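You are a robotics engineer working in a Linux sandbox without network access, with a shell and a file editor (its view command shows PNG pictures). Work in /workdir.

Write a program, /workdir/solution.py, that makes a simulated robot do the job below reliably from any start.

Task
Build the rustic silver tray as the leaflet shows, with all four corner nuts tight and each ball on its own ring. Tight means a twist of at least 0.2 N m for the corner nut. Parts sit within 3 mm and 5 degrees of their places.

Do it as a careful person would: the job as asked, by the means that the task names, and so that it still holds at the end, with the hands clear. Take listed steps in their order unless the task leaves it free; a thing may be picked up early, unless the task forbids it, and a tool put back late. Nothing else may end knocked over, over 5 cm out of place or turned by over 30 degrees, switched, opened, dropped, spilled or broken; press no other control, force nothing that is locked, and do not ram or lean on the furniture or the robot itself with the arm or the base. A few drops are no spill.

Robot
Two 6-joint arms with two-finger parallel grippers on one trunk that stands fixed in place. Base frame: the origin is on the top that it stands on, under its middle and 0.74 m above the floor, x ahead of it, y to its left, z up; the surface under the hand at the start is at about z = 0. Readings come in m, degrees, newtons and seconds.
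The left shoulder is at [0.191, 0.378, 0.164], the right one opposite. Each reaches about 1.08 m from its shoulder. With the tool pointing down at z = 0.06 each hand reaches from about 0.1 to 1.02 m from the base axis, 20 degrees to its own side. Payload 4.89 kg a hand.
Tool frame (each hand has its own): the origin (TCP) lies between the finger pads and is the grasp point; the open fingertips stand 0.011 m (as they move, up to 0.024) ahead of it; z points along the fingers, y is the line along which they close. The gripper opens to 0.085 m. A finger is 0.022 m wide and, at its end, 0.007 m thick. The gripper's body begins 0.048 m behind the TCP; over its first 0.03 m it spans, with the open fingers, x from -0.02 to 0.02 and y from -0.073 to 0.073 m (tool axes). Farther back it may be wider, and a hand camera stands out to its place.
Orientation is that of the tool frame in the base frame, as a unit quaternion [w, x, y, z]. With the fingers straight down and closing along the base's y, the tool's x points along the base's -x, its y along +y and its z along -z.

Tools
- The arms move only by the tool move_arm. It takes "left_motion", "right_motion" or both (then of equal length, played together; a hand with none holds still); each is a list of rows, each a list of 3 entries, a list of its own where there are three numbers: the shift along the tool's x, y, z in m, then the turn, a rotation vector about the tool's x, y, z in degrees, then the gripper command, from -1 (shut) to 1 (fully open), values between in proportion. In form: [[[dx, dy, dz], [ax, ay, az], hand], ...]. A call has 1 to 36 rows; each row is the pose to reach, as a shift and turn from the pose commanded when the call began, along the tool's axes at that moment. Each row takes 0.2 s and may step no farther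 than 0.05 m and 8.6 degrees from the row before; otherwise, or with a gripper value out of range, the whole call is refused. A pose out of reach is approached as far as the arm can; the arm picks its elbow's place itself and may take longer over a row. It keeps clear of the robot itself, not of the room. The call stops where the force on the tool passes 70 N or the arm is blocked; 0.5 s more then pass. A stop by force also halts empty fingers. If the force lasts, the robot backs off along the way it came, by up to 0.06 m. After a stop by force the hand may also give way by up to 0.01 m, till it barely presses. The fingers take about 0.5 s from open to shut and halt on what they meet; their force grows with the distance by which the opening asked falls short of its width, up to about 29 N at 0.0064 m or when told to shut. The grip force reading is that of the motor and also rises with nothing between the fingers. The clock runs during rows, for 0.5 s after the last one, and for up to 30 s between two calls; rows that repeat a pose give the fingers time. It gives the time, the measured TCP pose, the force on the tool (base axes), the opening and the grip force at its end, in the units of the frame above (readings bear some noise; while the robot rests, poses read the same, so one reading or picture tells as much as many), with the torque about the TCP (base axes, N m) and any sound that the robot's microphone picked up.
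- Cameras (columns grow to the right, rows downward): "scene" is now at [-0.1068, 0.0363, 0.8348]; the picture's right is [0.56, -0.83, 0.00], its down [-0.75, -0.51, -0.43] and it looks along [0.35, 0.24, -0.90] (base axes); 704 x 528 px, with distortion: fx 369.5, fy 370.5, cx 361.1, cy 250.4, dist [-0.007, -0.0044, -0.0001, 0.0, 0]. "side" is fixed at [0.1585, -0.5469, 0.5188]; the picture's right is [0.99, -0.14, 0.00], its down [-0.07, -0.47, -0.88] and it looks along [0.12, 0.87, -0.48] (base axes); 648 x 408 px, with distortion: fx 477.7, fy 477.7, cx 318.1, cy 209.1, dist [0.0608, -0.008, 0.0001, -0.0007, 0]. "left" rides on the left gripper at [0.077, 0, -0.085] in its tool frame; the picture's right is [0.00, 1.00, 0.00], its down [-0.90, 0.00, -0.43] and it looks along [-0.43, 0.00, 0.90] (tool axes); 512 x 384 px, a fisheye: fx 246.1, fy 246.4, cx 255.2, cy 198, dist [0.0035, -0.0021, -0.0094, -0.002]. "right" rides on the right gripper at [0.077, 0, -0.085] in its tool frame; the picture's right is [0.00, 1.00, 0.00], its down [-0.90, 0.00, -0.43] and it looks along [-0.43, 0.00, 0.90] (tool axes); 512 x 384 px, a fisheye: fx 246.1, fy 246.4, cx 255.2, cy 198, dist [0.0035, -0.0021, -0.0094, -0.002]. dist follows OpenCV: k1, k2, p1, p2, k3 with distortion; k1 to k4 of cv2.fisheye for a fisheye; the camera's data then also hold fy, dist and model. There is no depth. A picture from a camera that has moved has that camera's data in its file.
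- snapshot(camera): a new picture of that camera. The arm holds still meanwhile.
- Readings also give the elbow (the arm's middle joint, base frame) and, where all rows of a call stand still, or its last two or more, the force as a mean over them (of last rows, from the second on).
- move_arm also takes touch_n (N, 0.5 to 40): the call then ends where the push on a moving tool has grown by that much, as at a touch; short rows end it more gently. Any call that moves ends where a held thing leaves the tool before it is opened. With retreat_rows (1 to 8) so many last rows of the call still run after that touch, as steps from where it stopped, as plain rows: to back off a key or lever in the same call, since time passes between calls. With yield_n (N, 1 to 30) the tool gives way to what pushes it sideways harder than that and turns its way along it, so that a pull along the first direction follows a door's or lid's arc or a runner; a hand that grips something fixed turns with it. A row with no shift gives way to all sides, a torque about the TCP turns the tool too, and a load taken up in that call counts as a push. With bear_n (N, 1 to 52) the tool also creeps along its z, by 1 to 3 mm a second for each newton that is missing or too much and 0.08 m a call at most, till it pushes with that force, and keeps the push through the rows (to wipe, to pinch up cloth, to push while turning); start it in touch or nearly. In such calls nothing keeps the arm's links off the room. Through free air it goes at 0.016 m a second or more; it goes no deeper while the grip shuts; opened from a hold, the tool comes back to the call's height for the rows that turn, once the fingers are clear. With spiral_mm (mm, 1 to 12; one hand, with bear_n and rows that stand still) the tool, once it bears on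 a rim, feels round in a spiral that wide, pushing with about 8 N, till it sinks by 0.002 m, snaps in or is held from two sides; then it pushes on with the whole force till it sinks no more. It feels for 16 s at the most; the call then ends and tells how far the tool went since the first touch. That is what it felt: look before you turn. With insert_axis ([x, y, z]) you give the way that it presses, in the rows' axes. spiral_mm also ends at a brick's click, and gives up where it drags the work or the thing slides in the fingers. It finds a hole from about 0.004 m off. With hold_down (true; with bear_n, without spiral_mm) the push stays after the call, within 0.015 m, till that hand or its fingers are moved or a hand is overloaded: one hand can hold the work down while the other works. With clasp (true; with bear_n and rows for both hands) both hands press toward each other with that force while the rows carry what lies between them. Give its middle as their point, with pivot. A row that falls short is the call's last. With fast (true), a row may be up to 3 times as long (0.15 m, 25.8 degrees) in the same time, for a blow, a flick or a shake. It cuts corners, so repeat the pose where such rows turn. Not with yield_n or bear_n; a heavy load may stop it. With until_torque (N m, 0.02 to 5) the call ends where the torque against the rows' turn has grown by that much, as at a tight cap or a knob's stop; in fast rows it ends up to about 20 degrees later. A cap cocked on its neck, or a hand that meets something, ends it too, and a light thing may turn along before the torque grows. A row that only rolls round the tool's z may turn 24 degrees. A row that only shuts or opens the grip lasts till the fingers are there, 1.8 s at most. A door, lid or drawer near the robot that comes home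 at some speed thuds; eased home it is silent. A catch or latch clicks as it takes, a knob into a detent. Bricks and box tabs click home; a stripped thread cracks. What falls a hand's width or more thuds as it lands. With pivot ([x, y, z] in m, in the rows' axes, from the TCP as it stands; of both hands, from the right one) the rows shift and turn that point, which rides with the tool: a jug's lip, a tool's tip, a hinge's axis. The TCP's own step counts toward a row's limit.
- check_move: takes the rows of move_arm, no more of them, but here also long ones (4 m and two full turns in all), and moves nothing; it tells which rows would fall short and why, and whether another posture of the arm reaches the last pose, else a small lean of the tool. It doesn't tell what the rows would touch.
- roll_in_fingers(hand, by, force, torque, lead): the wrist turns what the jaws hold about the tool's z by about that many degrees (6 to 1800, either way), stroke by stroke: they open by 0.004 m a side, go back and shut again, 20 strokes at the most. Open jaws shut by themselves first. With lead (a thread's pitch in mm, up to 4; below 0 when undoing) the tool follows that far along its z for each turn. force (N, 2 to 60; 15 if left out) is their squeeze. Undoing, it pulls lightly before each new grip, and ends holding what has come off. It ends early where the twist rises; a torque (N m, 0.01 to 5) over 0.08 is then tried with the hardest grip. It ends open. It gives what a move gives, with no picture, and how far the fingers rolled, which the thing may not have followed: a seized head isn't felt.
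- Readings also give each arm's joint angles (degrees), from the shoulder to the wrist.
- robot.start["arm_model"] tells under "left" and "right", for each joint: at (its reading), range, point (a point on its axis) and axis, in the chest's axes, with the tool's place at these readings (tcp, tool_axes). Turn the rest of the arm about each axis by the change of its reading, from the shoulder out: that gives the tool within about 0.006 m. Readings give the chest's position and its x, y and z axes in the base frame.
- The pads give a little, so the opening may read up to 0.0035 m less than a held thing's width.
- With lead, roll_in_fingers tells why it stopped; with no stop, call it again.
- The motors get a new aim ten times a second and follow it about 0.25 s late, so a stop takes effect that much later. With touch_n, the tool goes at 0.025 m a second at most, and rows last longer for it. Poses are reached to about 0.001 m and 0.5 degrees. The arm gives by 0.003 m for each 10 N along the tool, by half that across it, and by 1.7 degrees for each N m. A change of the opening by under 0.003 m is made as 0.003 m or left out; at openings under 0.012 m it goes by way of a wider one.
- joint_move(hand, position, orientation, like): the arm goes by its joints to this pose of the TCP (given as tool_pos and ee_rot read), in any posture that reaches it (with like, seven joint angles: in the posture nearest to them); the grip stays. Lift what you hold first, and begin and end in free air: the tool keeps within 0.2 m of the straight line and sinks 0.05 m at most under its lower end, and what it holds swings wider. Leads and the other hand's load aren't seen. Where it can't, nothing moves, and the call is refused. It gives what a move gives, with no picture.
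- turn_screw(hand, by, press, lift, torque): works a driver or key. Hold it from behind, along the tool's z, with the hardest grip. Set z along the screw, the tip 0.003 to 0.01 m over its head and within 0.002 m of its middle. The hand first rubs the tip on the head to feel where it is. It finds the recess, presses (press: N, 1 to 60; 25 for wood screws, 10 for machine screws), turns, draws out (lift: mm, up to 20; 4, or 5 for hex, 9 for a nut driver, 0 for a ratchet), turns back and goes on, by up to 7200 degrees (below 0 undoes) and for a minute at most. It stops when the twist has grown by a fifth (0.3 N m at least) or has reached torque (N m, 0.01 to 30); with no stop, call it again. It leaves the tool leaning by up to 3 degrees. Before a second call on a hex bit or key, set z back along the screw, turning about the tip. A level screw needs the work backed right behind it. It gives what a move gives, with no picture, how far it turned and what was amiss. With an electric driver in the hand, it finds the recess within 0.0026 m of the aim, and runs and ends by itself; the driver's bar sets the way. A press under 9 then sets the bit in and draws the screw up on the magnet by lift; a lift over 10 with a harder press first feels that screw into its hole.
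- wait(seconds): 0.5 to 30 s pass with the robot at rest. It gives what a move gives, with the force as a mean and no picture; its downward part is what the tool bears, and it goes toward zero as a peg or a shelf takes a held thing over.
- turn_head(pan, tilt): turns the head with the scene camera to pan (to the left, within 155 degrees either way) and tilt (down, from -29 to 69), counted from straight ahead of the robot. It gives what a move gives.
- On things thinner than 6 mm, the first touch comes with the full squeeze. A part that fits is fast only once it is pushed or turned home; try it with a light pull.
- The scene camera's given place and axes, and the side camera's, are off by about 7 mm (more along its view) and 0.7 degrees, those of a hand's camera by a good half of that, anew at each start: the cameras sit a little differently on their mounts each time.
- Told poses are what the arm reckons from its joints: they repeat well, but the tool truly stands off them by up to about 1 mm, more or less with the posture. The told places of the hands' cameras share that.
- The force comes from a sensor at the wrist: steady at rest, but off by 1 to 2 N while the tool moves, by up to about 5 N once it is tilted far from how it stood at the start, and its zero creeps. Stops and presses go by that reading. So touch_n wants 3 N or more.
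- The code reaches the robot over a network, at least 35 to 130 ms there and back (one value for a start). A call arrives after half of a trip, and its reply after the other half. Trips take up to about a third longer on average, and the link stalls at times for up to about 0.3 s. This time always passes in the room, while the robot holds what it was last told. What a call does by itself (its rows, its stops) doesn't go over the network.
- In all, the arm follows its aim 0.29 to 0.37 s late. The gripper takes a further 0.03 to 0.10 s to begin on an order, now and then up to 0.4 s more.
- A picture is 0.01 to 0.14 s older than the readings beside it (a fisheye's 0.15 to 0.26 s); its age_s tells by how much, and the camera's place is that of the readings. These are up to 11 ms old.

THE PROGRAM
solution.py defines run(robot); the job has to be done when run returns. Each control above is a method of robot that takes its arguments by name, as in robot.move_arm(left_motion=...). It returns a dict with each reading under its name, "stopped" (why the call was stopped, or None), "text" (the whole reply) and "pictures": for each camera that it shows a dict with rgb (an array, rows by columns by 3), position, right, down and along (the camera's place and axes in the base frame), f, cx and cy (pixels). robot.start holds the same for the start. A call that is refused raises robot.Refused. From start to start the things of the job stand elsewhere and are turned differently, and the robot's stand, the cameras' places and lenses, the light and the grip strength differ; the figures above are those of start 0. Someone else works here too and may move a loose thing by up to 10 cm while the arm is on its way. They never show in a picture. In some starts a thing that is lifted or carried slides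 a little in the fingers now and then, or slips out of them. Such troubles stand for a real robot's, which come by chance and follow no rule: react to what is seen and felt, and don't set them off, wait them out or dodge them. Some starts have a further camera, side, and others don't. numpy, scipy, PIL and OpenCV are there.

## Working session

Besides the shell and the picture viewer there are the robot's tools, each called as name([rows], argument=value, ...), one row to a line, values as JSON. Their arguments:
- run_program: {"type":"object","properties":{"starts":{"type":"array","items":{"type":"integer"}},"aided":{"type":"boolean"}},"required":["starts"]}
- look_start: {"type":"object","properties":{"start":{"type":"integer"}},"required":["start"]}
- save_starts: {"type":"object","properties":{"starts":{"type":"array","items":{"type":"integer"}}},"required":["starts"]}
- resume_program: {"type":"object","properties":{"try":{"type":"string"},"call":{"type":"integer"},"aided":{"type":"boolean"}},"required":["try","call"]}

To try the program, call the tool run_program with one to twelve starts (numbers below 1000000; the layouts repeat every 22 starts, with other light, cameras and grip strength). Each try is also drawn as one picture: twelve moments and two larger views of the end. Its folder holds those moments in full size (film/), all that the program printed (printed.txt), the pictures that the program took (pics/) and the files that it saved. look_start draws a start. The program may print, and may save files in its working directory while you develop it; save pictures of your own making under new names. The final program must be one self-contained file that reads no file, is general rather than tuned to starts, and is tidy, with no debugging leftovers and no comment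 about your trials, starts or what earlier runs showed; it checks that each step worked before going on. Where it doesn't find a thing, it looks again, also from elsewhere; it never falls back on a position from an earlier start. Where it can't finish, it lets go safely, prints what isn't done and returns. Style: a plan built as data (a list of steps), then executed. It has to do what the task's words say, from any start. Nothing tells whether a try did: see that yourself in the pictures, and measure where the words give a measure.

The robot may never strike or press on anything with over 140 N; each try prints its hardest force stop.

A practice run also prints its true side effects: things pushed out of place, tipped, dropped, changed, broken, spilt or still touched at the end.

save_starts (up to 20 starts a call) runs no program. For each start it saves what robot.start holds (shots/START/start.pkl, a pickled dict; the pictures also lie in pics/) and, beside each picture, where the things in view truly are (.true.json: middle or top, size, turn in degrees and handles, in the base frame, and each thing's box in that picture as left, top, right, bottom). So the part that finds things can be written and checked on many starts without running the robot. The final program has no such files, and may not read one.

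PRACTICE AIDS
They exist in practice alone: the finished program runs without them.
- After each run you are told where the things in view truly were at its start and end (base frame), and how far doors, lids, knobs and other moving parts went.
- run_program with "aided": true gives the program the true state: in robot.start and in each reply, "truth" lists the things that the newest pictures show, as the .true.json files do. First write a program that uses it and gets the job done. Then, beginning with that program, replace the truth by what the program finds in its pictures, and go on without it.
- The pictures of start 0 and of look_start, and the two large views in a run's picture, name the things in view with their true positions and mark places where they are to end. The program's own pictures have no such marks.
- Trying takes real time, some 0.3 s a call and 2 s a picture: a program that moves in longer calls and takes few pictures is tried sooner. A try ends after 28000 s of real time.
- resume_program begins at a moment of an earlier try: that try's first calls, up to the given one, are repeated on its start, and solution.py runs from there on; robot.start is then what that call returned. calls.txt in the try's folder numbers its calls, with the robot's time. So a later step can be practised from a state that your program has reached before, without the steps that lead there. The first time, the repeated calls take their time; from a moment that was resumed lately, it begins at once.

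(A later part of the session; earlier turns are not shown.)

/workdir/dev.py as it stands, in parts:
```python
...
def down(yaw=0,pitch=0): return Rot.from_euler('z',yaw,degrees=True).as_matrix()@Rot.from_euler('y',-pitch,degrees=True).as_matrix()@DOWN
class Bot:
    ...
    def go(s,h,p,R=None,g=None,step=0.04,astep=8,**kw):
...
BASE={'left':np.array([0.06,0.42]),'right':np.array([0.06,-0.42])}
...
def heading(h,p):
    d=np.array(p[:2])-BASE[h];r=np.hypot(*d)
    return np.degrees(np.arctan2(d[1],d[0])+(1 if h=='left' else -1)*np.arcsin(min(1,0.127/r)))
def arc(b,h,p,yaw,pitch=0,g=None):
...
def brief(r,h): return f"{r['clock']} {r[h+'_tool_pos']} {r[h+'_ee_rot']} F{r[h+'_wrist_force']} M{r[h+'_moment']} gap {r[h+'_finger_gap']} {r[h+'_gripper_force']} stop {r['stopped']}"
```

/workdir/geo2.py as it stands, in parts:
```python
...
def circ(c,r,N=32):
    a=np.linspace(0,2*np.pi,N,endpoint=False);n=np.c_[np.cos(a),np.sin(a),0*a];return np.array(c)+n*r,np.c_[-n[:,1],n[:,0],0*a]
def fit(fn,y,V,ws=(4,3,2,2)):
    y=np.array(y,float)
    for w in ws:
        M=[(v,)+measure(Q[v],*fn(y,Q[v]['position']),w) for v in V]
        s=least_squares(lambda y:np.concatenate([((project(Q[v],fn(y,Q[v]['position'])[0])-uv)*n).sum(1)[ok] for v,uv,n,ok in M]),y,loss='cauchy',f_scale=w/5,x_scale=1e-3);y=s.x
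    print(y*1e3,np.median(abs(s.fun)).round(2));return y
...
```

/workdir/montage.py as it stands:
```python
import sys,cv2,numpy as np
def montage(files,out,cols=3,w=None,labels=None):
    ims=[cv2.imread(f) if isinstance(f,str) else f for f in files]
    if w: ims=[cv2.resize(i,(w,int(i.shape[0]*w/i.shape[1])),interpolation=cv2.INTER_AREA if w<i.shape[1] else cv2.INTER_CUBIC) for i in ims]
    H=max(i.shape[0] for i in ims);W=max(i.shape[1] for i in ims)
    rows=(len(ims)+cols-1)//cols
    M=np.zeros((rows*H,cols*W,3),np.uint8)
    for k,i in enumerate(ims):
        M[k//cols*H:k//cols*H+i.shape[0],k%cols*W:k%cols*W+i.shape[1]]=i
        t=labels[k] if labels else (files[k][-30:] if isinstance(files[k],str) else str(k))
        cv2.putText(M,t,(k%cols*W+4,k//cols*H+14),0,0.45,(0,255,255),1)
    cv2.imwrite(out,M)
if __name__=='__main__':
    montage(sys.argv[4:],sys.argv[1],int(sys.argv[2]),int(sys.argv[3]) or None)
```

```bash
cd /workdir; cat > solution.py <<'E'
import sys,time; sys.path.insert(0,'/workdir')
from dev import *
def G(w): return w/0.085*2-1
def run(robot):
    np.set_printoptions(suppress=True,precision=2,linewidth=200)
    b=Bot(robot)
    h='left'
    def snap():
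        p=robot.snapshot(camera=h)['pictures'][h];return np.array([p['right'],p['down'],p['along']]).T
    def exact(p,R):
        for i in range(3):
            r=b.go(h,p,R)
            e=np.array(r['left_tool_pos'])-p
            if np.linalg.norm(e)<0.0005:break
        return r
    arc(b,h,[0.2874,0.6225,0.12],0,g=G(0.04)); snap()
    exact(np.array([0.2874,0.6225,0.06]),down()); snap()
    r=exact(np.array([0.2874,0.6225,0.0345]),down()); print(brief(r,h)); gx=r['left_tool_pos'][0]-0.3174
    r=b.go(h,r['left_tool_pos'],g=-1); print(brief(r,h)); snap()
    r=b.go(h,[0.2874,0.6225,0.13]); print(brief(r,h)); snap()
    yaw=-88.93;u=np.array([np.cos(np.radians(yaw)),np.sin(np.radians(yaw)),0]);v=np.array([-u[1],u[0],0])
    c=np.array([0.29548,0.33243,0])+v*0.075+u*gx
    arc(b,h,c+[0,0,0.13],yaw); snap()
    for du,dv,dy in [(0,0,0),(0,1,0),(0,1.5,0),(0,2,0),(0,3,0),(1.5,0,0),(2.5,0,0),(0,0,0.5),(0,0,0.8),(0,0,0)]:
        t=c+(u*du+v*dv)*1e-3
        r=exact(t+[0,0,0.103],down(yaw+dy)); C=snap()
        e=np.array(r['left_tool_pos'])-c
        print('try',du,dv,dy,'actual',round(e@u*1e3,2),round(e@v*1e3,2),round(np.degrees(np.arctan2(-C[0,0],C[1,0]))-yaw,2),brief(r,h))
        r=b.go(h,np.array(r['left_tool_pos'])-[0,0,0.03],step=0.004,touch_n=5); print('   ',brief(r,h))
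        if (du,dv,dy)==(0,0,0):snap()
        b.go(h,np.array(r['left_tool_pos'])*[1,1,0]+[0,0,0.11],step=0.01)
    r=exact(c+[0,0,0.103],down(yaw))
    r=b.go(h,np.array(r['left_tool_pos'])-[0,0,0.07],step=0.004,touch_n=6); print('   ',brief(r,h)); print(r['text'])
    snap()
    r=b.go(h,r['left_tool_pos'],g=G(0.04));b.go(h,c+[0,0,0.15]);snap()
E
```

```text
(no output)
```

run_program(starts=[0])

```text
start 0: the program ran to its end; ended at 67 s after 71 calls; force stops 0; side effects: none; picture: runs/005_start0/film.png
truly, at the start (base frame, m): plank floor middle [0.296, 0.332, 0.035], turned -89.0 degrees; long slat middle [0.318, 0.53, 0.014], turned 0.0 degrees; long slat middle [0.318, 0.576, 0.014], turned 0.0 degrees; long slat middle [0.318, 0.622, 0.014], turned 0.0 degrees; long slat middle [0.318, 0.668, 0.014], turned 0.0 degrees; short slat middle [0.303, 0.714, 0.014], turned 0.0 degrees; short slat middle [0.353, 0.778, 0.014], turned 174.0 degrees; tray handle middle [0.303, 0.132, 0.03], turned 0.0 degrees; tray handle middle [0.303, 0.082, 0.03], turned 0.0 degrees; ball ring middle [0.177, -0.024, 0.016], turned 119.0 degrees; white plastered ball middle [0.208, -0.093, 0.033], turned -90.0 degrees; ball ring middle [0.299, -0.029, 0.016], turned -90.0 degrees; large silver ball middle [0.281, -0.093, 0.039], turned -90.0 degrees; ball ring middle [0.372, -0.029, 0.016], turned -90.0 degrees; small silver ball middle [0.354, -0.093, 0.029], turned -90.0 degrees; ball ring middle [0.445, -0.029, 0.016], turned -90.0 degrees
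truly, at the end (base frame, m): plank floor middle [0.297, 0.332, 0.035], turned -89.0 degrees; long slat middle [0.318, 0.53, 0.014], turned 0.0 degrees; long slat middle [0.318, 0.576, 0.014], turned 0.0 degrees; long slat middle [0.371, 0.333, 0.066], turned -89.0 degrees; long slat middle [0.318, 0.668, 0.014], turned 0.0 degrees; short slat middle [0.303, 0.714, 0.014], turned 0.0 degrees; short slat middle [0.353, 0.778, 0.014], turned 173.0 degrees; tray handle middle [0.303, 0.132, 0.03], turned 0.0 degrees; tray handle middle [0.303, 0.082, 0.03], turned 0.0 degrees; ball ring middle [0.177, -0.024, 0.016], turned 119.0 degrees; white plastered ball middle [0.208, -0.093, 0.033], turned -90.0 degrees; ball ring middle [0.299, -0.029, 0.016], turned -90.0 degrees; large silver ball middle [0.281, -0.093, 0.039], turned -90.0 degrees; ball ring middle [0.372, -0.029, 0.016], turned -90.0 degrees; small silver ball middle [0.354, -0.093, 0.029], turned -90.0 degrees; ball ring middle [0.445, -0.029, 0.016], turned -90.0 degrees
he commanded pose now lies on the row's line, as far along as the tool got
try 0 0 0.5 actual -0.37 0.49 0.74 48.5 [0.3704, 0.3638, 0.1033] [0.0, 0.696, 0.718, -0.002] F[-1.2, 0.8, -0.3] M[-0.08, -0.2, -0.01] gap 0.022 28.6 stop None
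    50.0 [0.3709, 0.3631, 0.0956] [-0.002, 0.696, 0.718, 0.0] F[-0.2, 0.3, -1.1] M[-0.01, -0.06, -0.01] gap 0.022 29.3 stop stopped in row 5 (left hand): the force on the tool changed by as much as was asked; the commanded pose now lies on the row's line, as far along as the tool got
try 0 0 0.8 actual 0.32 -0.32 1.16 52.9 [0.3696, 0.3631, 0.1028] [0.002, 0.693, 0.721, -0.001] F[-0.2, 0.7, -1.2] M[-0.1, -0.05, 0.0] gap 0.022 28.3 stop None
    54.4 [0.37, 0.3634, 0.0958] [0.001, 0.693, 0.721, 0.001] F[-0.1, 0.3, 0.3] M[0.03, -0.07, -0.01] gap 0.022 28.8 stop stopped in row 4 (left hand): the force on the tool changed by as much as was asked; the commanded pose now lies on the row's line, as far along as the tool got
try 0 0 0 actual 0.93 0.07 0.25 58.2 [0.37, 0.3625, 0.1029] [0.003, 0.698, 0.716, 0.0] F[-0.2, 0.4, -0.5] M[-0.03, -0.06, -0.04] gap 0.022 28.9 stop None
    60.5 [0.3702, 0.3631, 0.0729] [0.002, 0.699, 0.715, 0.0] F[-0.2, 1.5, 1.4] M[-0.03, -0.16, -0.05] gap 0.022 29.0 stop None
    65.0 [0.3705, 0.3631, 0.0848] [0.001, 0.701, 0.713, 0.001] F[-0.1, 1.0, 1.3] M[-0.11, -0.04, 0.04] gap 0.022 28.7 stop stopped in row 7 (left hand): the force on the tool changed by as much as was asked; the commanded pose now lies on the row's line, as far along as the tool got
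clock: 65.0
left_tool_pos: [0.3705, 0.3631, 0.0848]
left_ee_rot: [0.001, 0.701, 0.713, 0.001]
left_wrist_force: [-0.1, 1.0, 1.3]
left_moment: [-0.11, -0.04, 0.04]
left_finger_gap: 0.022
left_gripper_force: 28.7
left_joint angles: [-14.7, -16.5, 0.0, 145.2, 128.8, 90.0, -103.7]
left_elbow: [-0.0548, 0.3819, 0.572]
right_tool_pos: [0.4673, 0.0859, 0.3233]
right_ee_rot: [0.001, 0.001, 1.0, 0.001]
right_wrist_force: [0.1, 0.3, -0.2]
right_moment: [-0.05, 0.01, 0.0]
right_finger_gap: 0.0853
right_gripper_force: 0.1
right_joint angles: [39.3, 19.7, 0.0, 70.2, 89.9, 90.0, 39.3]
right_elbow: [0.1661, -0.3238, 0.564]
left joints allow a turn about the tool's z of: [70.0, -270.0]
chest position: [0.0001, -0.0001, 0.1639]
chest axes: [[1.0, 0.0, 0.0], [0.0, 1.0, 0.0], [0.0, 0.0, 1.0]]
head pan, tilt: [34.3, 64.8]
stopped in row 7 (left hand): the force on the tool changed by as much as was asked; the commanded pose now lies on the row's line, as far along as the tool got
```

```bash
cd /workdir; head -24 runs/005*/printed.txt; cat > show.py <<'E'
import sys,glob,cv2
from montage import montage
run=sorted(glob.glob(f'runs/{sys.argv[1]}*'))[0]
fs=[f for f in sorted(glob.glob(run+'/pics/*.png'),key=lambda f:int(f.split('/')[-1].split('_')[0])) if '/000_' not in f]
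sel=eval(sys.argv[2]) if len(sys.argv)>2 else range(len(fs))
cols=int(sys.argv[3]) if len(sys.argv)>3 else 4
w=int(sys.argv[4]) if len(sys.argv)>4 else 400
print(len(fs))
fs=[fs[i] for i in sel if -len(fs)<=i<len(fs)]
montage([cv2.imread(f) for f in fs],'v/m1.png',cols,w,[f.split('/')[-1] for f in fs])
E
python3 show.py 005 "[0,1,2,3,4,5,6,-2,-1]" 3 512
```

```text
6.3 [0.2878, 0.6223, 0.0344] [0.0, 0.0, 1.0, 0.0] F[0.3, 1.3, -0.1] M[-0.15, 0.03, 0.01] gap 0.04 0.2 stop None
7.4 [0.2878, 0.6222, 0.0345] [0.003, 0.0, 1.0, 0.003] F[-0.1, 1.5, -0.1] M[-0.2, 0.01, 0.01] gap 0.022 28.7 stop None
8.8 [0.2875, 0.6218, 0.1298] [0.003, 0.0, 1.0, 0.002] F[0.4, 0.7, -0.8] M[-0.07, 0.04, -0.01] gap 0.022 28.8 stop None
try 0 0 0 actual -0.27 0.39 0.04 12.8 [0.3703, 0.3637, 0.1031] [0.001, 0.7, 0.714, -0.001] F[0.1, 1.1, 0.4] M[-0.12, 0.03, -0.01] gap 0.022 28.6 stop None
    15.1 [0.3703, 0.364, 0.0728] [0.0, 0.7, 0.714, -0.001] F[0.2, 1.0, -0.4] M[-0.1, 0.03, 0.01] gap 0.022 28.5 stop None
try 0 1 0 actual 0.34 0.78 0.02 17.6 [0.3707, 0.3631, 0.1029] [0.0, 0.7, 0.714, -0.001] F[-0.3, 0.6, 0.4] M[-0.06, -0.06, -0.01] gap 0.022 28.9 stop None
    19.9 [0.3715, 0.3636, 0.074] [0.002, 0.7, 0.714, -0.004] F[-2.0, 1.7, 3.5] M[-0.31, -0.06, -0.02] gap 0.022 29.0 stop None
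try 0 1.5 0 actual -0.14 1.59 -0.3 24.1 [0.3715, 0.3636, 0.1027] [0.0, 0.702, 0.712, 0.002] F[-0.4, 0.5, -1.2] M[-0.04, -0.06, 0.0] gap 0.022 29.1 stop None
    26.2 [0.3716, 0.3637, 0.0858] [-0.002, 0.701, 0.713, 0.003] F[-0.3, 0.9, 1.3] M[-0.19, -0.03, 0.01] gap 0.022 29.1 stop stopped in row 7 (left hand): the force on the tool changed by as much as was asked; the commanded pose now lies on the row's line, as far along as the tool got
try 0 2 0 actual -0.13 2.59 -0.24 30.1 [0.3725, 0.3636, 0.1024] [0.002, 0.702, 0.713, 0.003] F[-0.2, 0.7, -1.0] M[-0.06, -0.04, -0.01] gap 0.022 28.9 stop None
    31.6 [0.3719, 0.3642, 0.0955] [-0.001, 0.701, 0.713, 0.004] F[-0.4, 0.9, -0.5] M[-0.11, 0.0, 0.01] gap 0.022 28.9 stop stopped in row 4 (left hand): the force on the tool changed by as much as was asked; the commanded pose now lies on the row's line, as far along as the tool got
try 0 3 0 actual 0.18 2.68 -0.09 34.5 [0.3726, 0.3633, 0.1028] [-0.001, 0.701, 0.713, 0.0] F[-0.3, 1.0, 0.0] M[-0.11, -0.05, -0.01] gap 0.022 28.9 stop None
    36.3 [0.3728, 0.3637, 0.0895] [0.003, 0.698, 0.716, -0.002] F[-0.3, 0.6, 1.3] M[0.06, 0.01, 0.06] gap 0.022 28.6 stop stopped in row 6 (left hand): the force on the tool changed by as much as was asked; the commanded pose now lies on the row's line, as far along as the tool got
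try 1.5 0 0 actual 1.53 0.36 -0.26 38.5 [0.3703, 0.3619, 0.1032] [-0.001, 0.702, 0.712, 0.003] F[-1.0, 0.3, -0.6] M[-0.02, -0.15, -0.02] gap 0.022 28.8 stop None
    40.8 [0.3703, 0.3625, 0.0727] [-0.001, 0.701, 0.713, 0.003] F[0.2, 0.5, 0.1] M[0.0, -0.01, -0.03] gap 0.022 28.4 stop None
try 2.5 0 0 actual 2.82 -0.17 -0.26 43.2 [0.3698, 0.3606, 0.1028] [-0.002, 0.702, 0.712, -0.001] F[-0.7, 0.7, -0.4] M[-0.06, -0.1, 0.01] gap 0.022 28.9 stop None
    44.7 [0.3699, 0.3611, 0.096] [-0.003, 0.702, 0.712, 0.002] F[-1.3, 0.7, 0.8] M[-0.16, -0.21, 0.02] gap 0.022 28.6 stop stopped in row 4 (left hand): the force on the tool changed by as much as was asked; the commanded pose now lies on the row's line, as far along as the tool got
try 0 0 0.5 actual -0.37 0.49 0.74 48.5 [0.3704, 0.3638, 0.1033] [0.0, 0.696, 0.718, -0.002] F[-1.2, 0.8, -0.3] M[-0.08, -0.2, -0.01] gap 0.022 28.6 stop None
    50.0 [0.3709, 0.3631, 0.0956] [-0.002, 0.696, 0.718, 0.0] F[-0.2, 0.3, -1.1] M[-0.01, -0.06, -0.01] gap 0.022 29.3 stop stopped in row 5 (left hand): the force on the tool changed by as much as was asked; the commanded pose now lies on the row's line, as far along as the tool got
try 0 0 0.8 actual 0.32 -0.32 1.16 52.9 [0.3696, 0.3631, 0.1028] [0.002, 0.693, 0.721, -0.001] F[-0.2, 0.7, -1.2] M[-0.1, -0.05, 0.0] gap 0.022 28.3 stop None
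    54.4 [0.37, 0.3634, 0.0958] [0.001, 0.693, 0.721, 0.001] F[-0.1, 0.3, 0.3] M[0.03, -0.07, -0.01] gap 0.022 28.8 stop stopped in row 4 (left hand): the force on the tool changed by as much as was asked; the commanded pose now lies on the row's line, as far along as the tool got
try 0 0 0 actual 0.93 0.07 0.25 58.2 [0.37, 0.3625, 0.1029] [0.003, 0.698, 0.716, 0.0] F[-0.2, 0.4, -0.5] M[-0.03, -0.06, -0.04] gap 0.022 28.9 stop None
    60.5 [0.3702, 0.3631, 0.0729] [0.002, 0.699, 0.715, 0.0] F[-0.2, 1.5, 1.4] M[-0.03, -0.16, -0.05] gap 0.022 29.0 stop None
    65.0 [0.3705, 0.3631, 0.0848] [0.001, 0.701, 0.713, 0.001] F[-0.1, 1.0, 1.3] M[-0.11, -0.04, 0.04] gap 0.022 28.7 stop stopped in row 7 (left hand): the force on the tool changed by as much as was asked; the commanded pose now lies on the row's line, as far along as the tool got
19
```

View /workdir/v/m1.png

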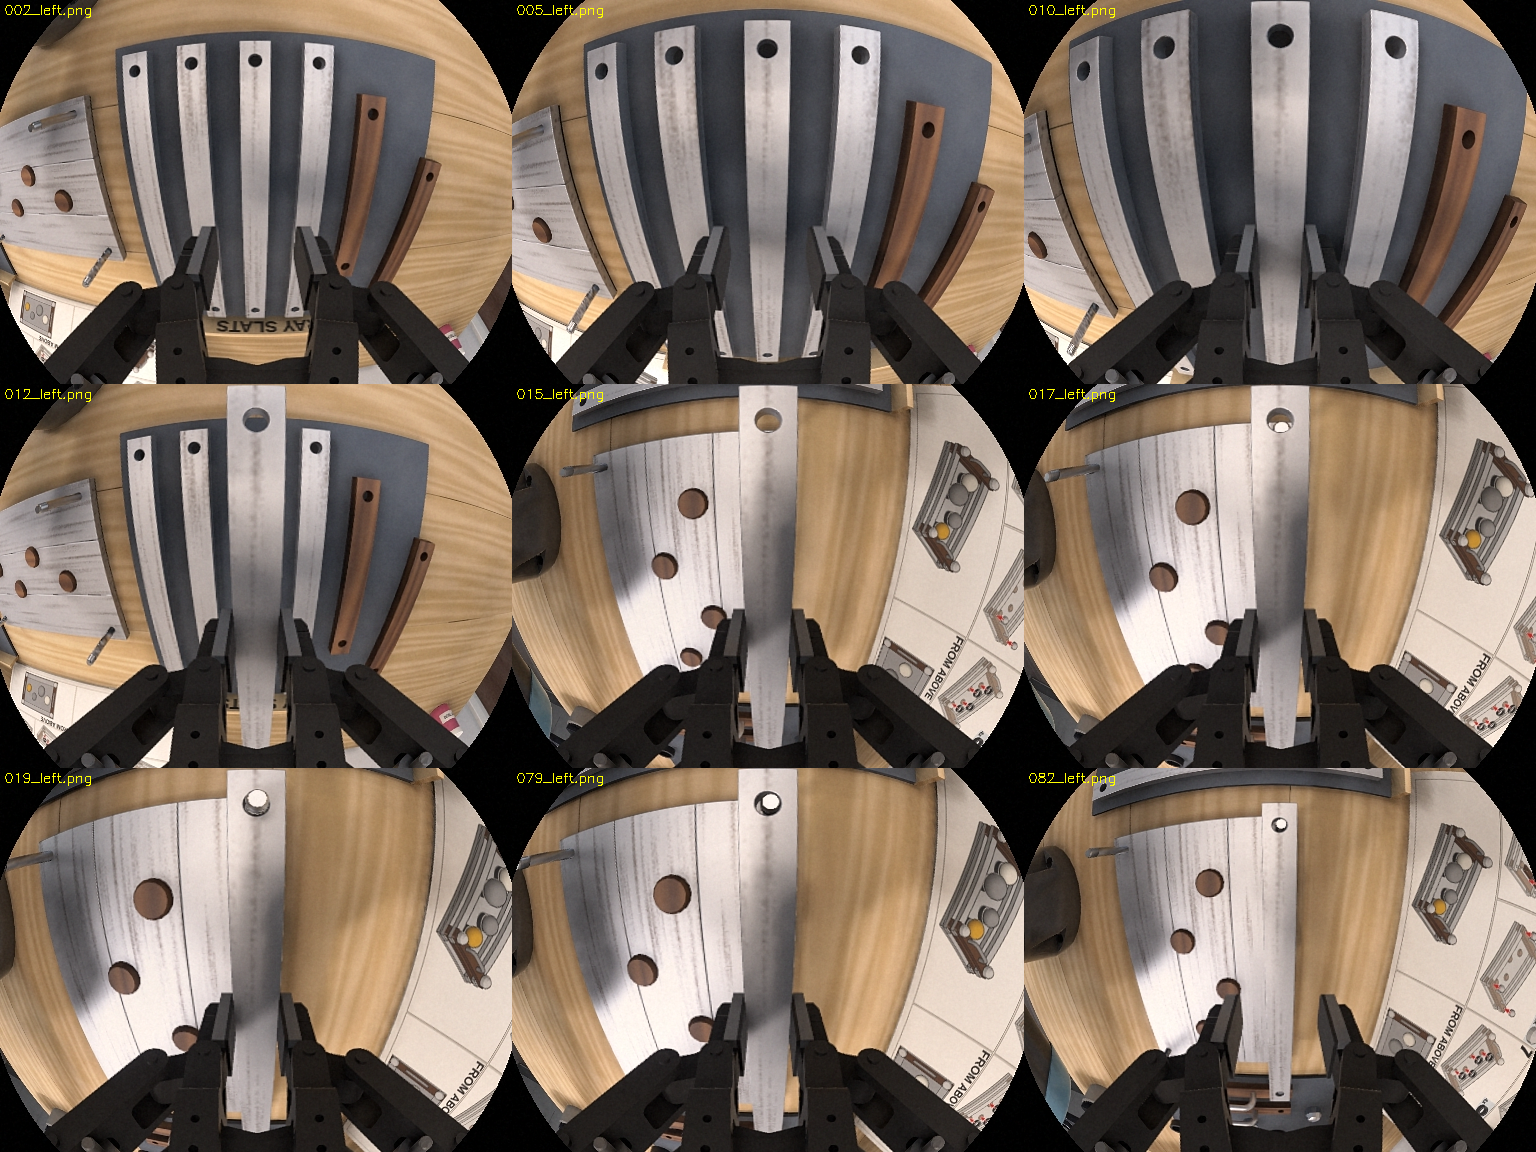

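```bash
cd /workdir; python3 - <<'E'
from geo2 import *
# nut centres from the top face and the two facet rims
for c in [(0.26,0.04),(0.33,0.025)]:
    c=tri([(Q[20],(511-326*512/500,383-(990-750)*512/500)),(Q[16],(511-236*512/500,383-(654-375)*512/500))]) if c[0]<0.3 else tri([(Q[20],(511-203*512/500,383-(970-750)*512/500)),(Q[16],(511-259*512/500,383-(541-375)*512/500))])
    print(c*1e3)
    for r,z in((0.009,0.028),(0.012,0.020)):
        fit(lambda y,e:circ([y[0],y[1],y[2]],y[3]),[c[0],c[1],z,r],[15,16,17,18,19,20],ws=(3,2,2,2))
fit(lambda y,e:circ([y[0],y[1],y[2]],y[3]),[0.299,-0.029,0.023,0.014],[15,16,17,18,19,20,21],ws=(3,2,2,2))
fit(lambda y,e:circ([y[0],y[1],y[2]],y[3]),[0.299,-0.029,0.023,0.019],[15,16,17,18,19,20,21],ws=(3,2,2,2))
def sph(c,r,e):
    a=np.array(c)-e;D=np.linalg.norm(a);a/=D;u=np.cross(a,[1,0,0]);u/=np.linalg.norm(u);v=np.cross(a,u);t=np.linspace(0,2*np.pi,40,endpoint=False)[:,None]
    return c-a*r*r/D+r*np.sqrt(1-r*r/D/D)*(u*np.cos(t)+v*np.sin(t)),-u*np.sin(t)+v*np.cos(t)
fit(lambda y,e:sph(y[:3],y[3],e),[0.427,-0.093,0.03,0.021],[14,17,21],ws=(6,3,2,2))
fit(lambda y,e:sph(y[:3],y[3],e),[0.354,-0.093,0.03,0.02],[14,15,16,21],ws=(6,3,2,2))
E
```

```text
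[260.46  37.72  21.26]
[261.3   37.44  29.49   8.81] 0.21
[261.27  37.46  22.32  13.09] 0.32
[323.84  25.84  25.06]
[324.2   25.47  29.59   8.84] 0.19
[324.17  25.46  22.58  13.14] 0.47
[298.33 -28.47  22.31  14.38] 0.31
[298.07 -28.48  22.56  18.53] 0.47
[426.67 -92.89  30.63  21.56] 0.12
[353.29 -92.76  29.17  19.91] 0.2
```

```bash
cd /workdir; cat > solution.py <<'E'
import sys,time; sys.path.insert(0,'/workdir')
from dev import *
def G(w): return w/0.085*2-1
def run(robot):
    np.set_printoptions(suppress=True,precision=2,linewidth=200)
    b=Bot(robot)
    h='left'
    arc(b,'right',[0.35,-0.5,0.3],0)
    def snap():
        p=robot.snapshot(camera=h)['pictures'][h];return np.array([p['right'],p['down'],p['along']]).T
    def exact(p,R):
        p=np.array(p)
        for i in range(3):
            r=b.go(h,p,R)
            e=np.array(r['left_tool_pos'])-p
            if np.linalg.norm(e)<0.0005:break
        return r
    def here(): return np.array(b.last['left_tool_pos'])
    yaw=-88.93;u=np.array([np.cos(np.radians(yaw)),np.sin(np.radians(yaw)),0]);v=np.array([-u[1],u[0],0]);F=np.array([0.29548,0.33243,0])
    def grab(c,z,w,yaw):
        arc(b,h,[*c,0.14],yaw,g=G(w))
        exact([*c,z+0.04],down(yaw)); snap()
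        r=exact([*c,z],down(yaw))
        r=b.go(h,here(),g=-1); print('grip',brief(r,h)); snap()
        b.go(h,[*c,0.14]); snap()
    for n,(sx,sy),off in (((0.2613,0.0375),(1,1),0),((0.3242,0.0255),(1,-1),0.002)):
        grab(n,0.0345,0.045,90)
        c=F+u*0.125*sx+v*0.075*sy
        arc(b,h,c+[0,0,0.14],0); snap()
        r=exact(c+[off,0,0.104],down()); snap()
        r=b.go(h,here()-[0,0,0.03],step=0.003,touch_n=5); print('touch',brief(r,h)); snap()
        for k in range(6):
            r=b.last=robot.roll_in_fingers(hand=h,by=360 if k<2 else 1440,force=25,torque=0.35,lead=1.25); print('roll',brief(r,h)); print('   ',r['text'].split('head pan')[1]); snap()
            if r['stopped']:break
        print(r.keys())
        b.go(h,here(),g=G(0.04));b.go(h,c+[0,0,0.14]);snap()
    grab((0.2983,-0.0285),0.034,0.055,90)
    c=F+u*0.027+v*0.021
    arc(b,h,c+[0,0,0.14],0); snap()
    r=exact(c+[0,0,0.05],down()); snap()
    r=b.go(h,here()-[0,0,0.02],step=0.003,touch_n=5); print('touch',brief(r,h)); snap()
    b.go(h,here(),g=G(0.05));b.go(h,c+[0,0,0.14]);snap()
    grab((0.3535,-0.0928),0.040,0.06,0)
    arc(b,h,c+[0,0,0.14],0); snap()
    r=exact(c+[0,0,0.062],down()); snap()
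    r=b.go(h,here()-[0,0,0.02],step=0.003,touch_n=5); print('touch',brief(r,h)); snap()
    b.go(h,here(),g=G(0.055));b.go(h,c+[0,0,0.14]);snap()
E
```

```text
(no output)
```

run_program(starts=[0])

```text
start 0: the program ran to its end; ended at 345 s after 99 calls; force stops 0; side effects: none; picture: runs/006_start0/film.png
truly, at the start (base frame, m): plank floor middle [0.296, 0.332, 0.035], turned -89.0 degrees; long slat middle [0.318, 0.53, 0.014], turned 0.0 degrees; long slat middle [0.318, 0.576, 0.014], turned 0.0 degrees; long slat middle [0.318, 0.622, 0.014], turned 0.0 degrees; long slat middle [0.318, 0.668, 0.014], turned 0.0 degrees; short slat middle [0.303, 0.714, 0.014], turned 0.0 degrees; short slat middle [0.353, 0.778, 0.014], turned 174.0 degrees; tray handle middle [0.303, 0.132, 0.03], turned 0.0 degrees; tray handle middle [0.303, 0.082, 0.03], turned 0.0 degrees; ball ring middle [0.177, -0.024, 0.016], turned 119.0 degrees; white plastered ball middle [0.208, -0.093, 0.033], turned -90.0 degrees; ball ring middle [0.299, -0.029, 0.016], turned -90.0 degrees; large silver ball middle [0.281, -0.093, 0.039], turned -90.0 degrees; ball ring middle [0.372, -0.029, 0.016], turned -90.0 degrees; small silver ball middle [0.354, -0.093, 0.029], turned -90.0 degrees; ball ring middle [0.445, -0.029, 0.016], turned -90.0 degrees
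truly, at the end (base frame, m): plank floor middle [0.329, 0.36, 0.035], turned -97.0 degrees; long slat middle [0.316, 0.534, 0.014], turned -1.0 degrees; long slat middle [0.316, 0.58, 0.014], turned -1.0 degrees; long slat middle [0.317, 0.626, 0.014], turned -1.0 degrees; long slat middle [0.317, 0.671, 0.014], turned -1.0 degrees; short slat middle [0.303, 0.718, 0.014], turned -1.0 degrees; short slat middle [0.354, 0.781, 0.014], turned 173.0 degrees; tray handle middle [0.303, 0.132, 0.03], turned 0.0 degrees; tray handle middle [0.303, 0.082, 0.03], turned 0.0 degrees; ball ring middle [0.177, -0.024, 0.016], turned 119.0 degrees; white plastered ball middle [0.208, -0.093, 0.033], turned -90.0 degrees; ball ring middle [0.317, 0.304, 0.023], turned 179.0 degrees; large silver ball middle [0.281, -0.093, 0.039], turned -90.0 degrees; ball ring middle [0.372, -0.029, 0.016], turned -90.0 degrees; small silver ball middle [0.318, 0.308, 0.043], turned -88.0 degrees; ball ring middle [0.445, -0.029, 0.016], turned -90.0 degrees

roll 256.4 [0.3693, 0.2058, 0.0818] [0.006, 0.761, 0.649, -0.002] F[-0.8, 1.1, -0.6] M[-0.14, -0.13, -0.02] gap 0.0 23.2 stop the grip shut on nothing
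    , tilt: [34.3, 64.8]
fingers rolled: 270.0
strokes: 4
stopped: the grip shut on nothing
dict_keys(['stopped', 'text', 'clock', 'left_tool_pos', 'left_ee_rot', 'left_wrist_force', 'left_mean force', 'left_moment', 'left_finger_gap', 'left_gripper_force', 'left_joint angles', 'left_elbow', 'right_tool_pos', 'right_ee_rot', 'right_wrist_force', 'right_mean force', 'right_moment', 'right_finger_gap', 'right_gripper_force', 'right_joint angles', 'right_elbow', 'chest position', 'chest axes', 'head pan, tilt', 'fingers rolled', 'strokes', 'pictures'])
grip 270.5 [0.3244, 0.0256, 0.0348] [-0.001, 0.708, -0.706, 0.001] F[-0.7, 1.3, 0.0] M[-0.15, -0.13, 0.0] gap 0.0267 29.2 stop None
touch 280.8 [0.2247, 0.2059, 0.0744] [0.001, 0.0, 1.0, 0.001] F[-0.2, -0.2, -0.9] M[0.05, -0.05, -0.01] gap 0.0267 29.0 stop None
roll 302.2 [0.2239, 0.2054, 0.0705] [0.002, -0.088, 0.996, -0.004] F[-0.5, 1.5, 0.1] M[-0.19, -0.08, 0.0] gap 0.0 21.6 stop the grip shut on nothing
    , tilt: [34.3, 64.8]
fingers rolled: 170.0
strokes: 2
stopped: the grip shut on nothing
dict_keys(['stopped', 'text', 'clock', 'left_tool_pos', 'left_ee_rot', 'left_wrist_force', 'left_mean force', 'left_moment', 'left_finger_gap', 'left_gripper_force', 'left_joint angles', 'left_elbow', 'right_tool_pos', 'right_ee_rot', 'right_wrist_force', 'right_mean force', 'right_moment', 'right_finger_gap', 'right_gripper_force', 'right_joint angles', 'right_elbow', 'chest position', 'chest axes', 'head pan, tilt', 'fingers rolled', 'strokes', 'pictures'])
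grip 313.2 [0.2982, -0.0286, 0.0341] [0.0, 0.708, -0.706, 0.0] F[-1.3, 0.8, 0.0] M[-0.1, -0.2, -0.01] gap 0.038 29.0 stop None
touch 322.4 [0.3177, 0.305, 0.0434] [0.002, 0.001, 1.0, 0.001] F[-0.5, 1.4, -0.4] M[-0.16, -0.08, 0.0] gap 0.038 28.6 stop stopped in row 5 (left hand): the force on the tool changed by as much as was asked; the commanded pose now lies on the row's line, as far along as the tool got
grip 334.4 [0.3534, -0.0938, 0.04] [-0.004, -0.001, 1.0, 0.0] F[-1.1, 1.8, -0.2] M[-0.21, -0.17, 0.01] gap 0.0395 28.8 stop None
touch 342.4 [0.3172, 0.306, 0.0553] [0.0, -0.003, 1.0, 0.001] F[-0.5, 0.9, 1.2] M[-0.08, -0.11, -0.01] gap 0.0395 28.9 stop stopped in row 5 (left hand): the force on the tool changed by as much as was asked; the commanded pose now lies on the row's line, as far along as the tool got
```

```bash
cd /workdir; cat runs/006*/printed.txt | head -12; python3 show.py 006 "[0,1,2,3,4,5,6,7,8,9,-14,-13,-12,-11,-10,-8,-6,-5,-4,-1]" 5 400
```

```text
grip 16.2 [0.261, 0.0373, 0.0342] [-0.001, -0.706, 0.708, -0.001] F[0.5, 1.1, 0.5] M[-0.1, 0.07, 0.01] gap 0.0265 28.8 stop None
touch 24.9 [0.3728, 0.2094, 0.094] [0.003, 0.003, 1.0, -0.004] F[0.1, 1.5, -1.9] M[-0.23, -0.01, 0.01] gap 0.0265 28.9 stop stopped in row 5 (left hand): the force on the tool changed by as much as was asked; the commanded pose now lies on the row's line, as far along as the tool got
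roll 53.7 [0.3727, 0.2089, 0.0934] [0.004, -0.002, 1.0, -0.001] F[0.5, 1.8, -1.1] M[-0.23, 0.07, -0.03] gap 0.0408 0.1 stop None
    , tilt: [34.3, 64.8]
fingers rolled: 360.0
strokes: 4
roll 83.2 [0.3728, 0.2088, 0.092] [0.007, -0.003, 1.0, -0.003] F[0.3, 1.2, -0.6] M[-0.17, 0.01, 0.0] gap 0.0408 0.0 stop None
    , tilt: [34.3, 64.8]
fingers rolled: 360.0
strokes: 4
roll 148.6 [0.3717, 0.208, 0.088] [0.001, 0.984, 0.177, 0.004] F[-0.8, 0.7, -0.8] M[-0.08, -0.12, -0.01] gap 0.0408 0.0 stop None
    , tilt: [34.3, 64.8]
34
```

View /workdir/v/m1.png

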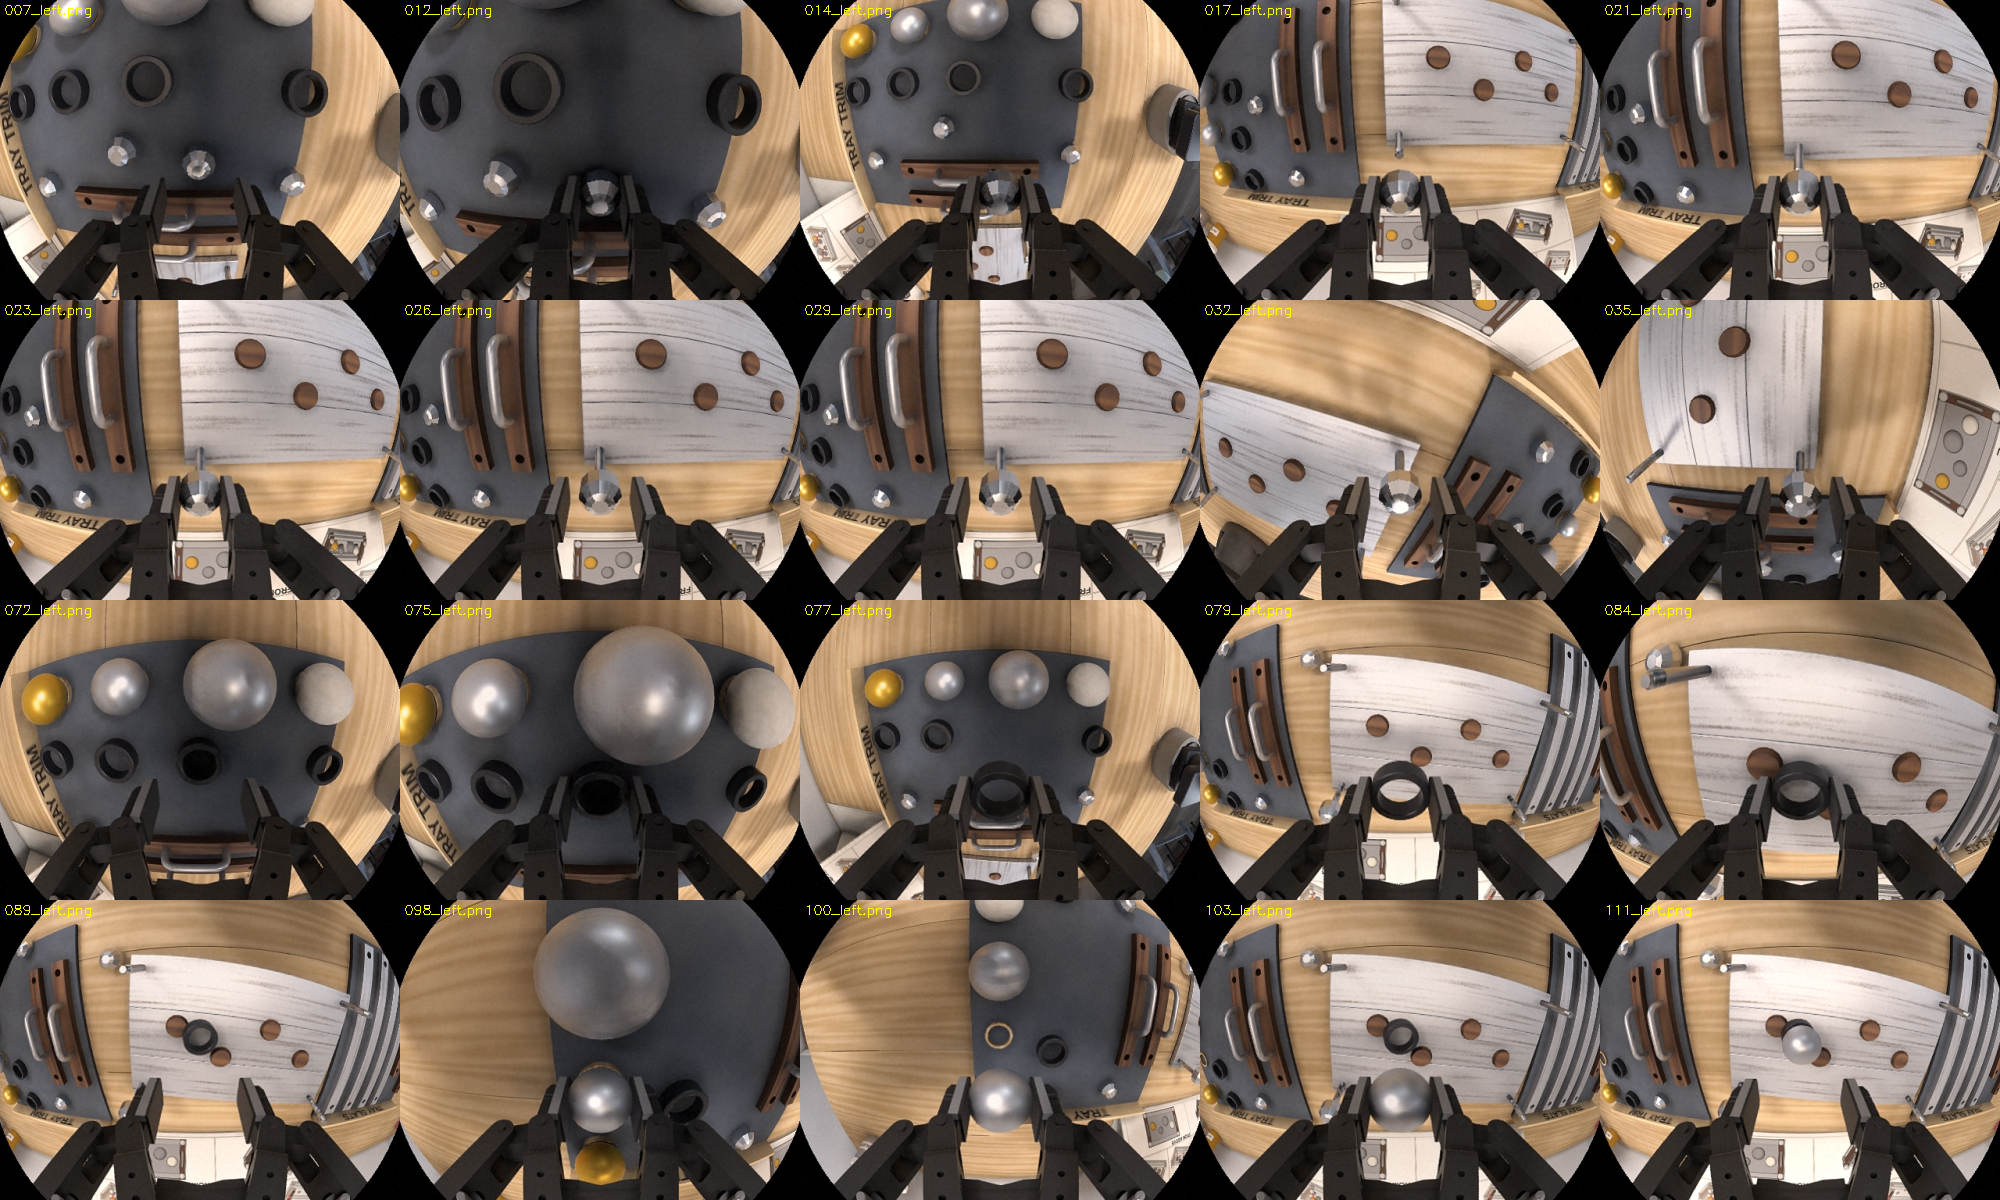

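```bash
cd /workdir; cat runs/006*/printed.txt | sed -n 11,24p; python3 show.py 006 "range(9,20)" 4 400
```

```text
roll 148.6 [0.3717, 0.208, 0.088] [0.001, 0.984, 0.177, 0.004] F[-0.8, 0.7, -0.8] M[-0.08, -0.12, -0.01] gap 0.0408 0.0 stop None
    , tilt: [34.3, 64.8]
fingers rolled: 1060.0
strokes: 7
roll 211.9 [0.3717, 0.2091, 0.0858] [0.004, 0.694, 0.72, -0.004] F[-1.0, 0.6, 0.2] M[-0.04, -0.16, -0.02] gap 0.04 0.1 stop None
    , tilt: [34.3, 64.8]
fingers rolled: 649.0
strokes: 6
roll 256.4 [0.3693, 0.2058, 0.0818] [0.006, 0.761, 0.649, -0.002] F[-0.8, 1.1, -0.6] M[-0.14, -0.13, -0.02] gap 0.0 23.2 stop the grip shut on nothing
    , tilt: [34.3, 64.8]
fingers rolled: 270.0
strokes: 4
stopped: the grip shut on nothing
dict_keys(['stopped', 'text', 'clock', 'left_tool_pos', 'left_ee_rot', 'left_wrist_force', 'left_mean force', 'left_moment', 'left_finger_gap', 'left_gripper_force', 'left_joint angles', 'left_elbow', 'right_tool_pos', 'right_ee_rot', 'right_wrist_force', 'right_mean force', 'right_moment', 'right_finger_gap', 'right_gripper_force', 'right_joint angles', 'right_elbow', 'chest position', 'chest axes', 'head pan, tilt', 'fingers rolled', 'strokes', 'pictures'])
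34
```

View /workdir/v/m1.png

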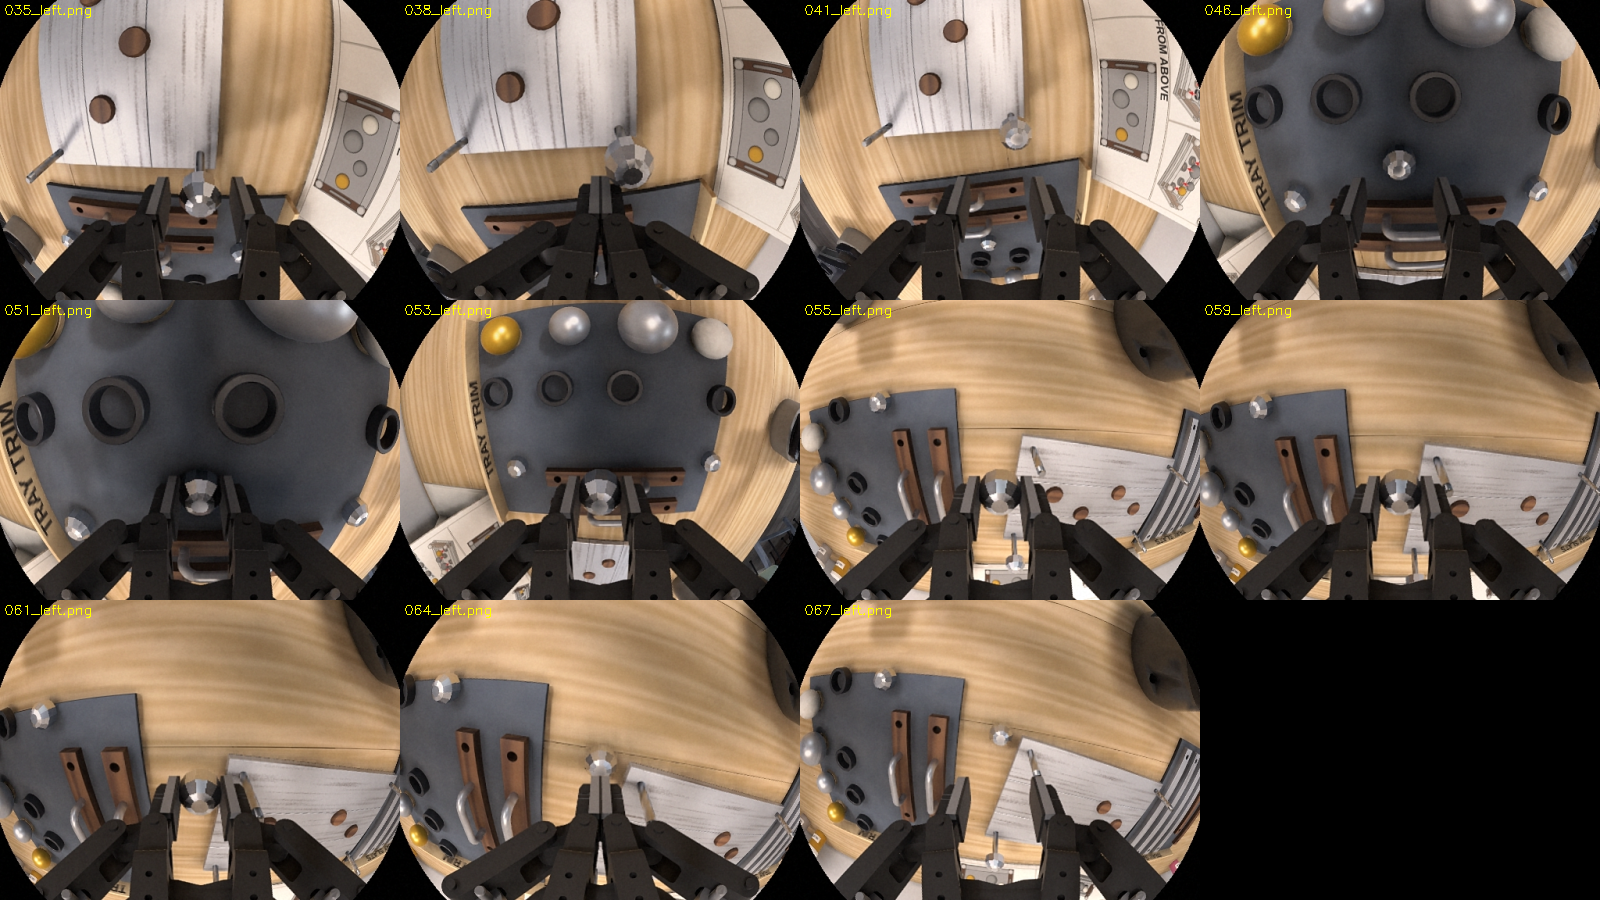

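```bash
cd /workdir; cat > solution.py <<'E'
import sys,time; sys.path.insert(0,'/workdir')
from dev import *
def G(w): return w/0.085*2-1
def run(robot):
    b=Bot(robot)
    T={}
    def snap(h):
        r=robot.snapshot(camera=h)
        for t in r['truth']: T[t['name'],tuple(t['centre'])]=t
    def park(h):
        s=1 if h=='left' else -1
        p=np.r_[BASE[h]+0.48*np.array([np.cos(2.3),s*np.sin(2.3)]),0.3]
        arc(b,h,p,heading(h,p))
    park('right')
    for y in (0.75,0.55,0.35,0.15):
        arc(b,'left',[0.335,y,0.30],0);snap('left')
    F=[t for t in T.values() if t['name']=='plank floor']
    A=bool(F) and F[0]['centre'][1]>0
    def floorviews(h):
        c=np.array([t for t in T.values() if t['name']=='plank floor'][0]['centre'][:2])
        d=c-BASE[h];r=np.hypot(*d);d/=r
        c=BASE[h]+d*np.clip(r,0.30,0.78)
        hd=np.degrees(np.arctan2(d[1],d[0]))
        for rel,z in((0,0.17),(-100,0.15),(100,0.15)):
            arc(b,h,[*c,z],hd+rel);snap(h)
    if A:
        floorviews('left')
        for p in((0.33,0.70),(0.26,0.02),(0.40,-0.02)): arc(b,'left',[*p,0.14],0);snap('left')
    park('left')
    for y in (-0.65,-0.45,-0.25,-0.05):
        arc(b,'right',[0.335,y,0.30],0);snap('right')
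    floorviews('right')
    if not A:
        for p in((0.38,0.15),(0.33,-0.53),(0.45,-0.57)): arc(b,'right',[*p,0.14],0);snap('right')
        park('right');floorviews('left')
    json.dump(list(T.values()),open('truth.json','w'))
    park('right');park('left')
    for pan in (-120,0,120):
        robot.turn_head(pan=pan,tilt=35);robot.snapshot(camera='scene')
E
```

```text
(no output)
```

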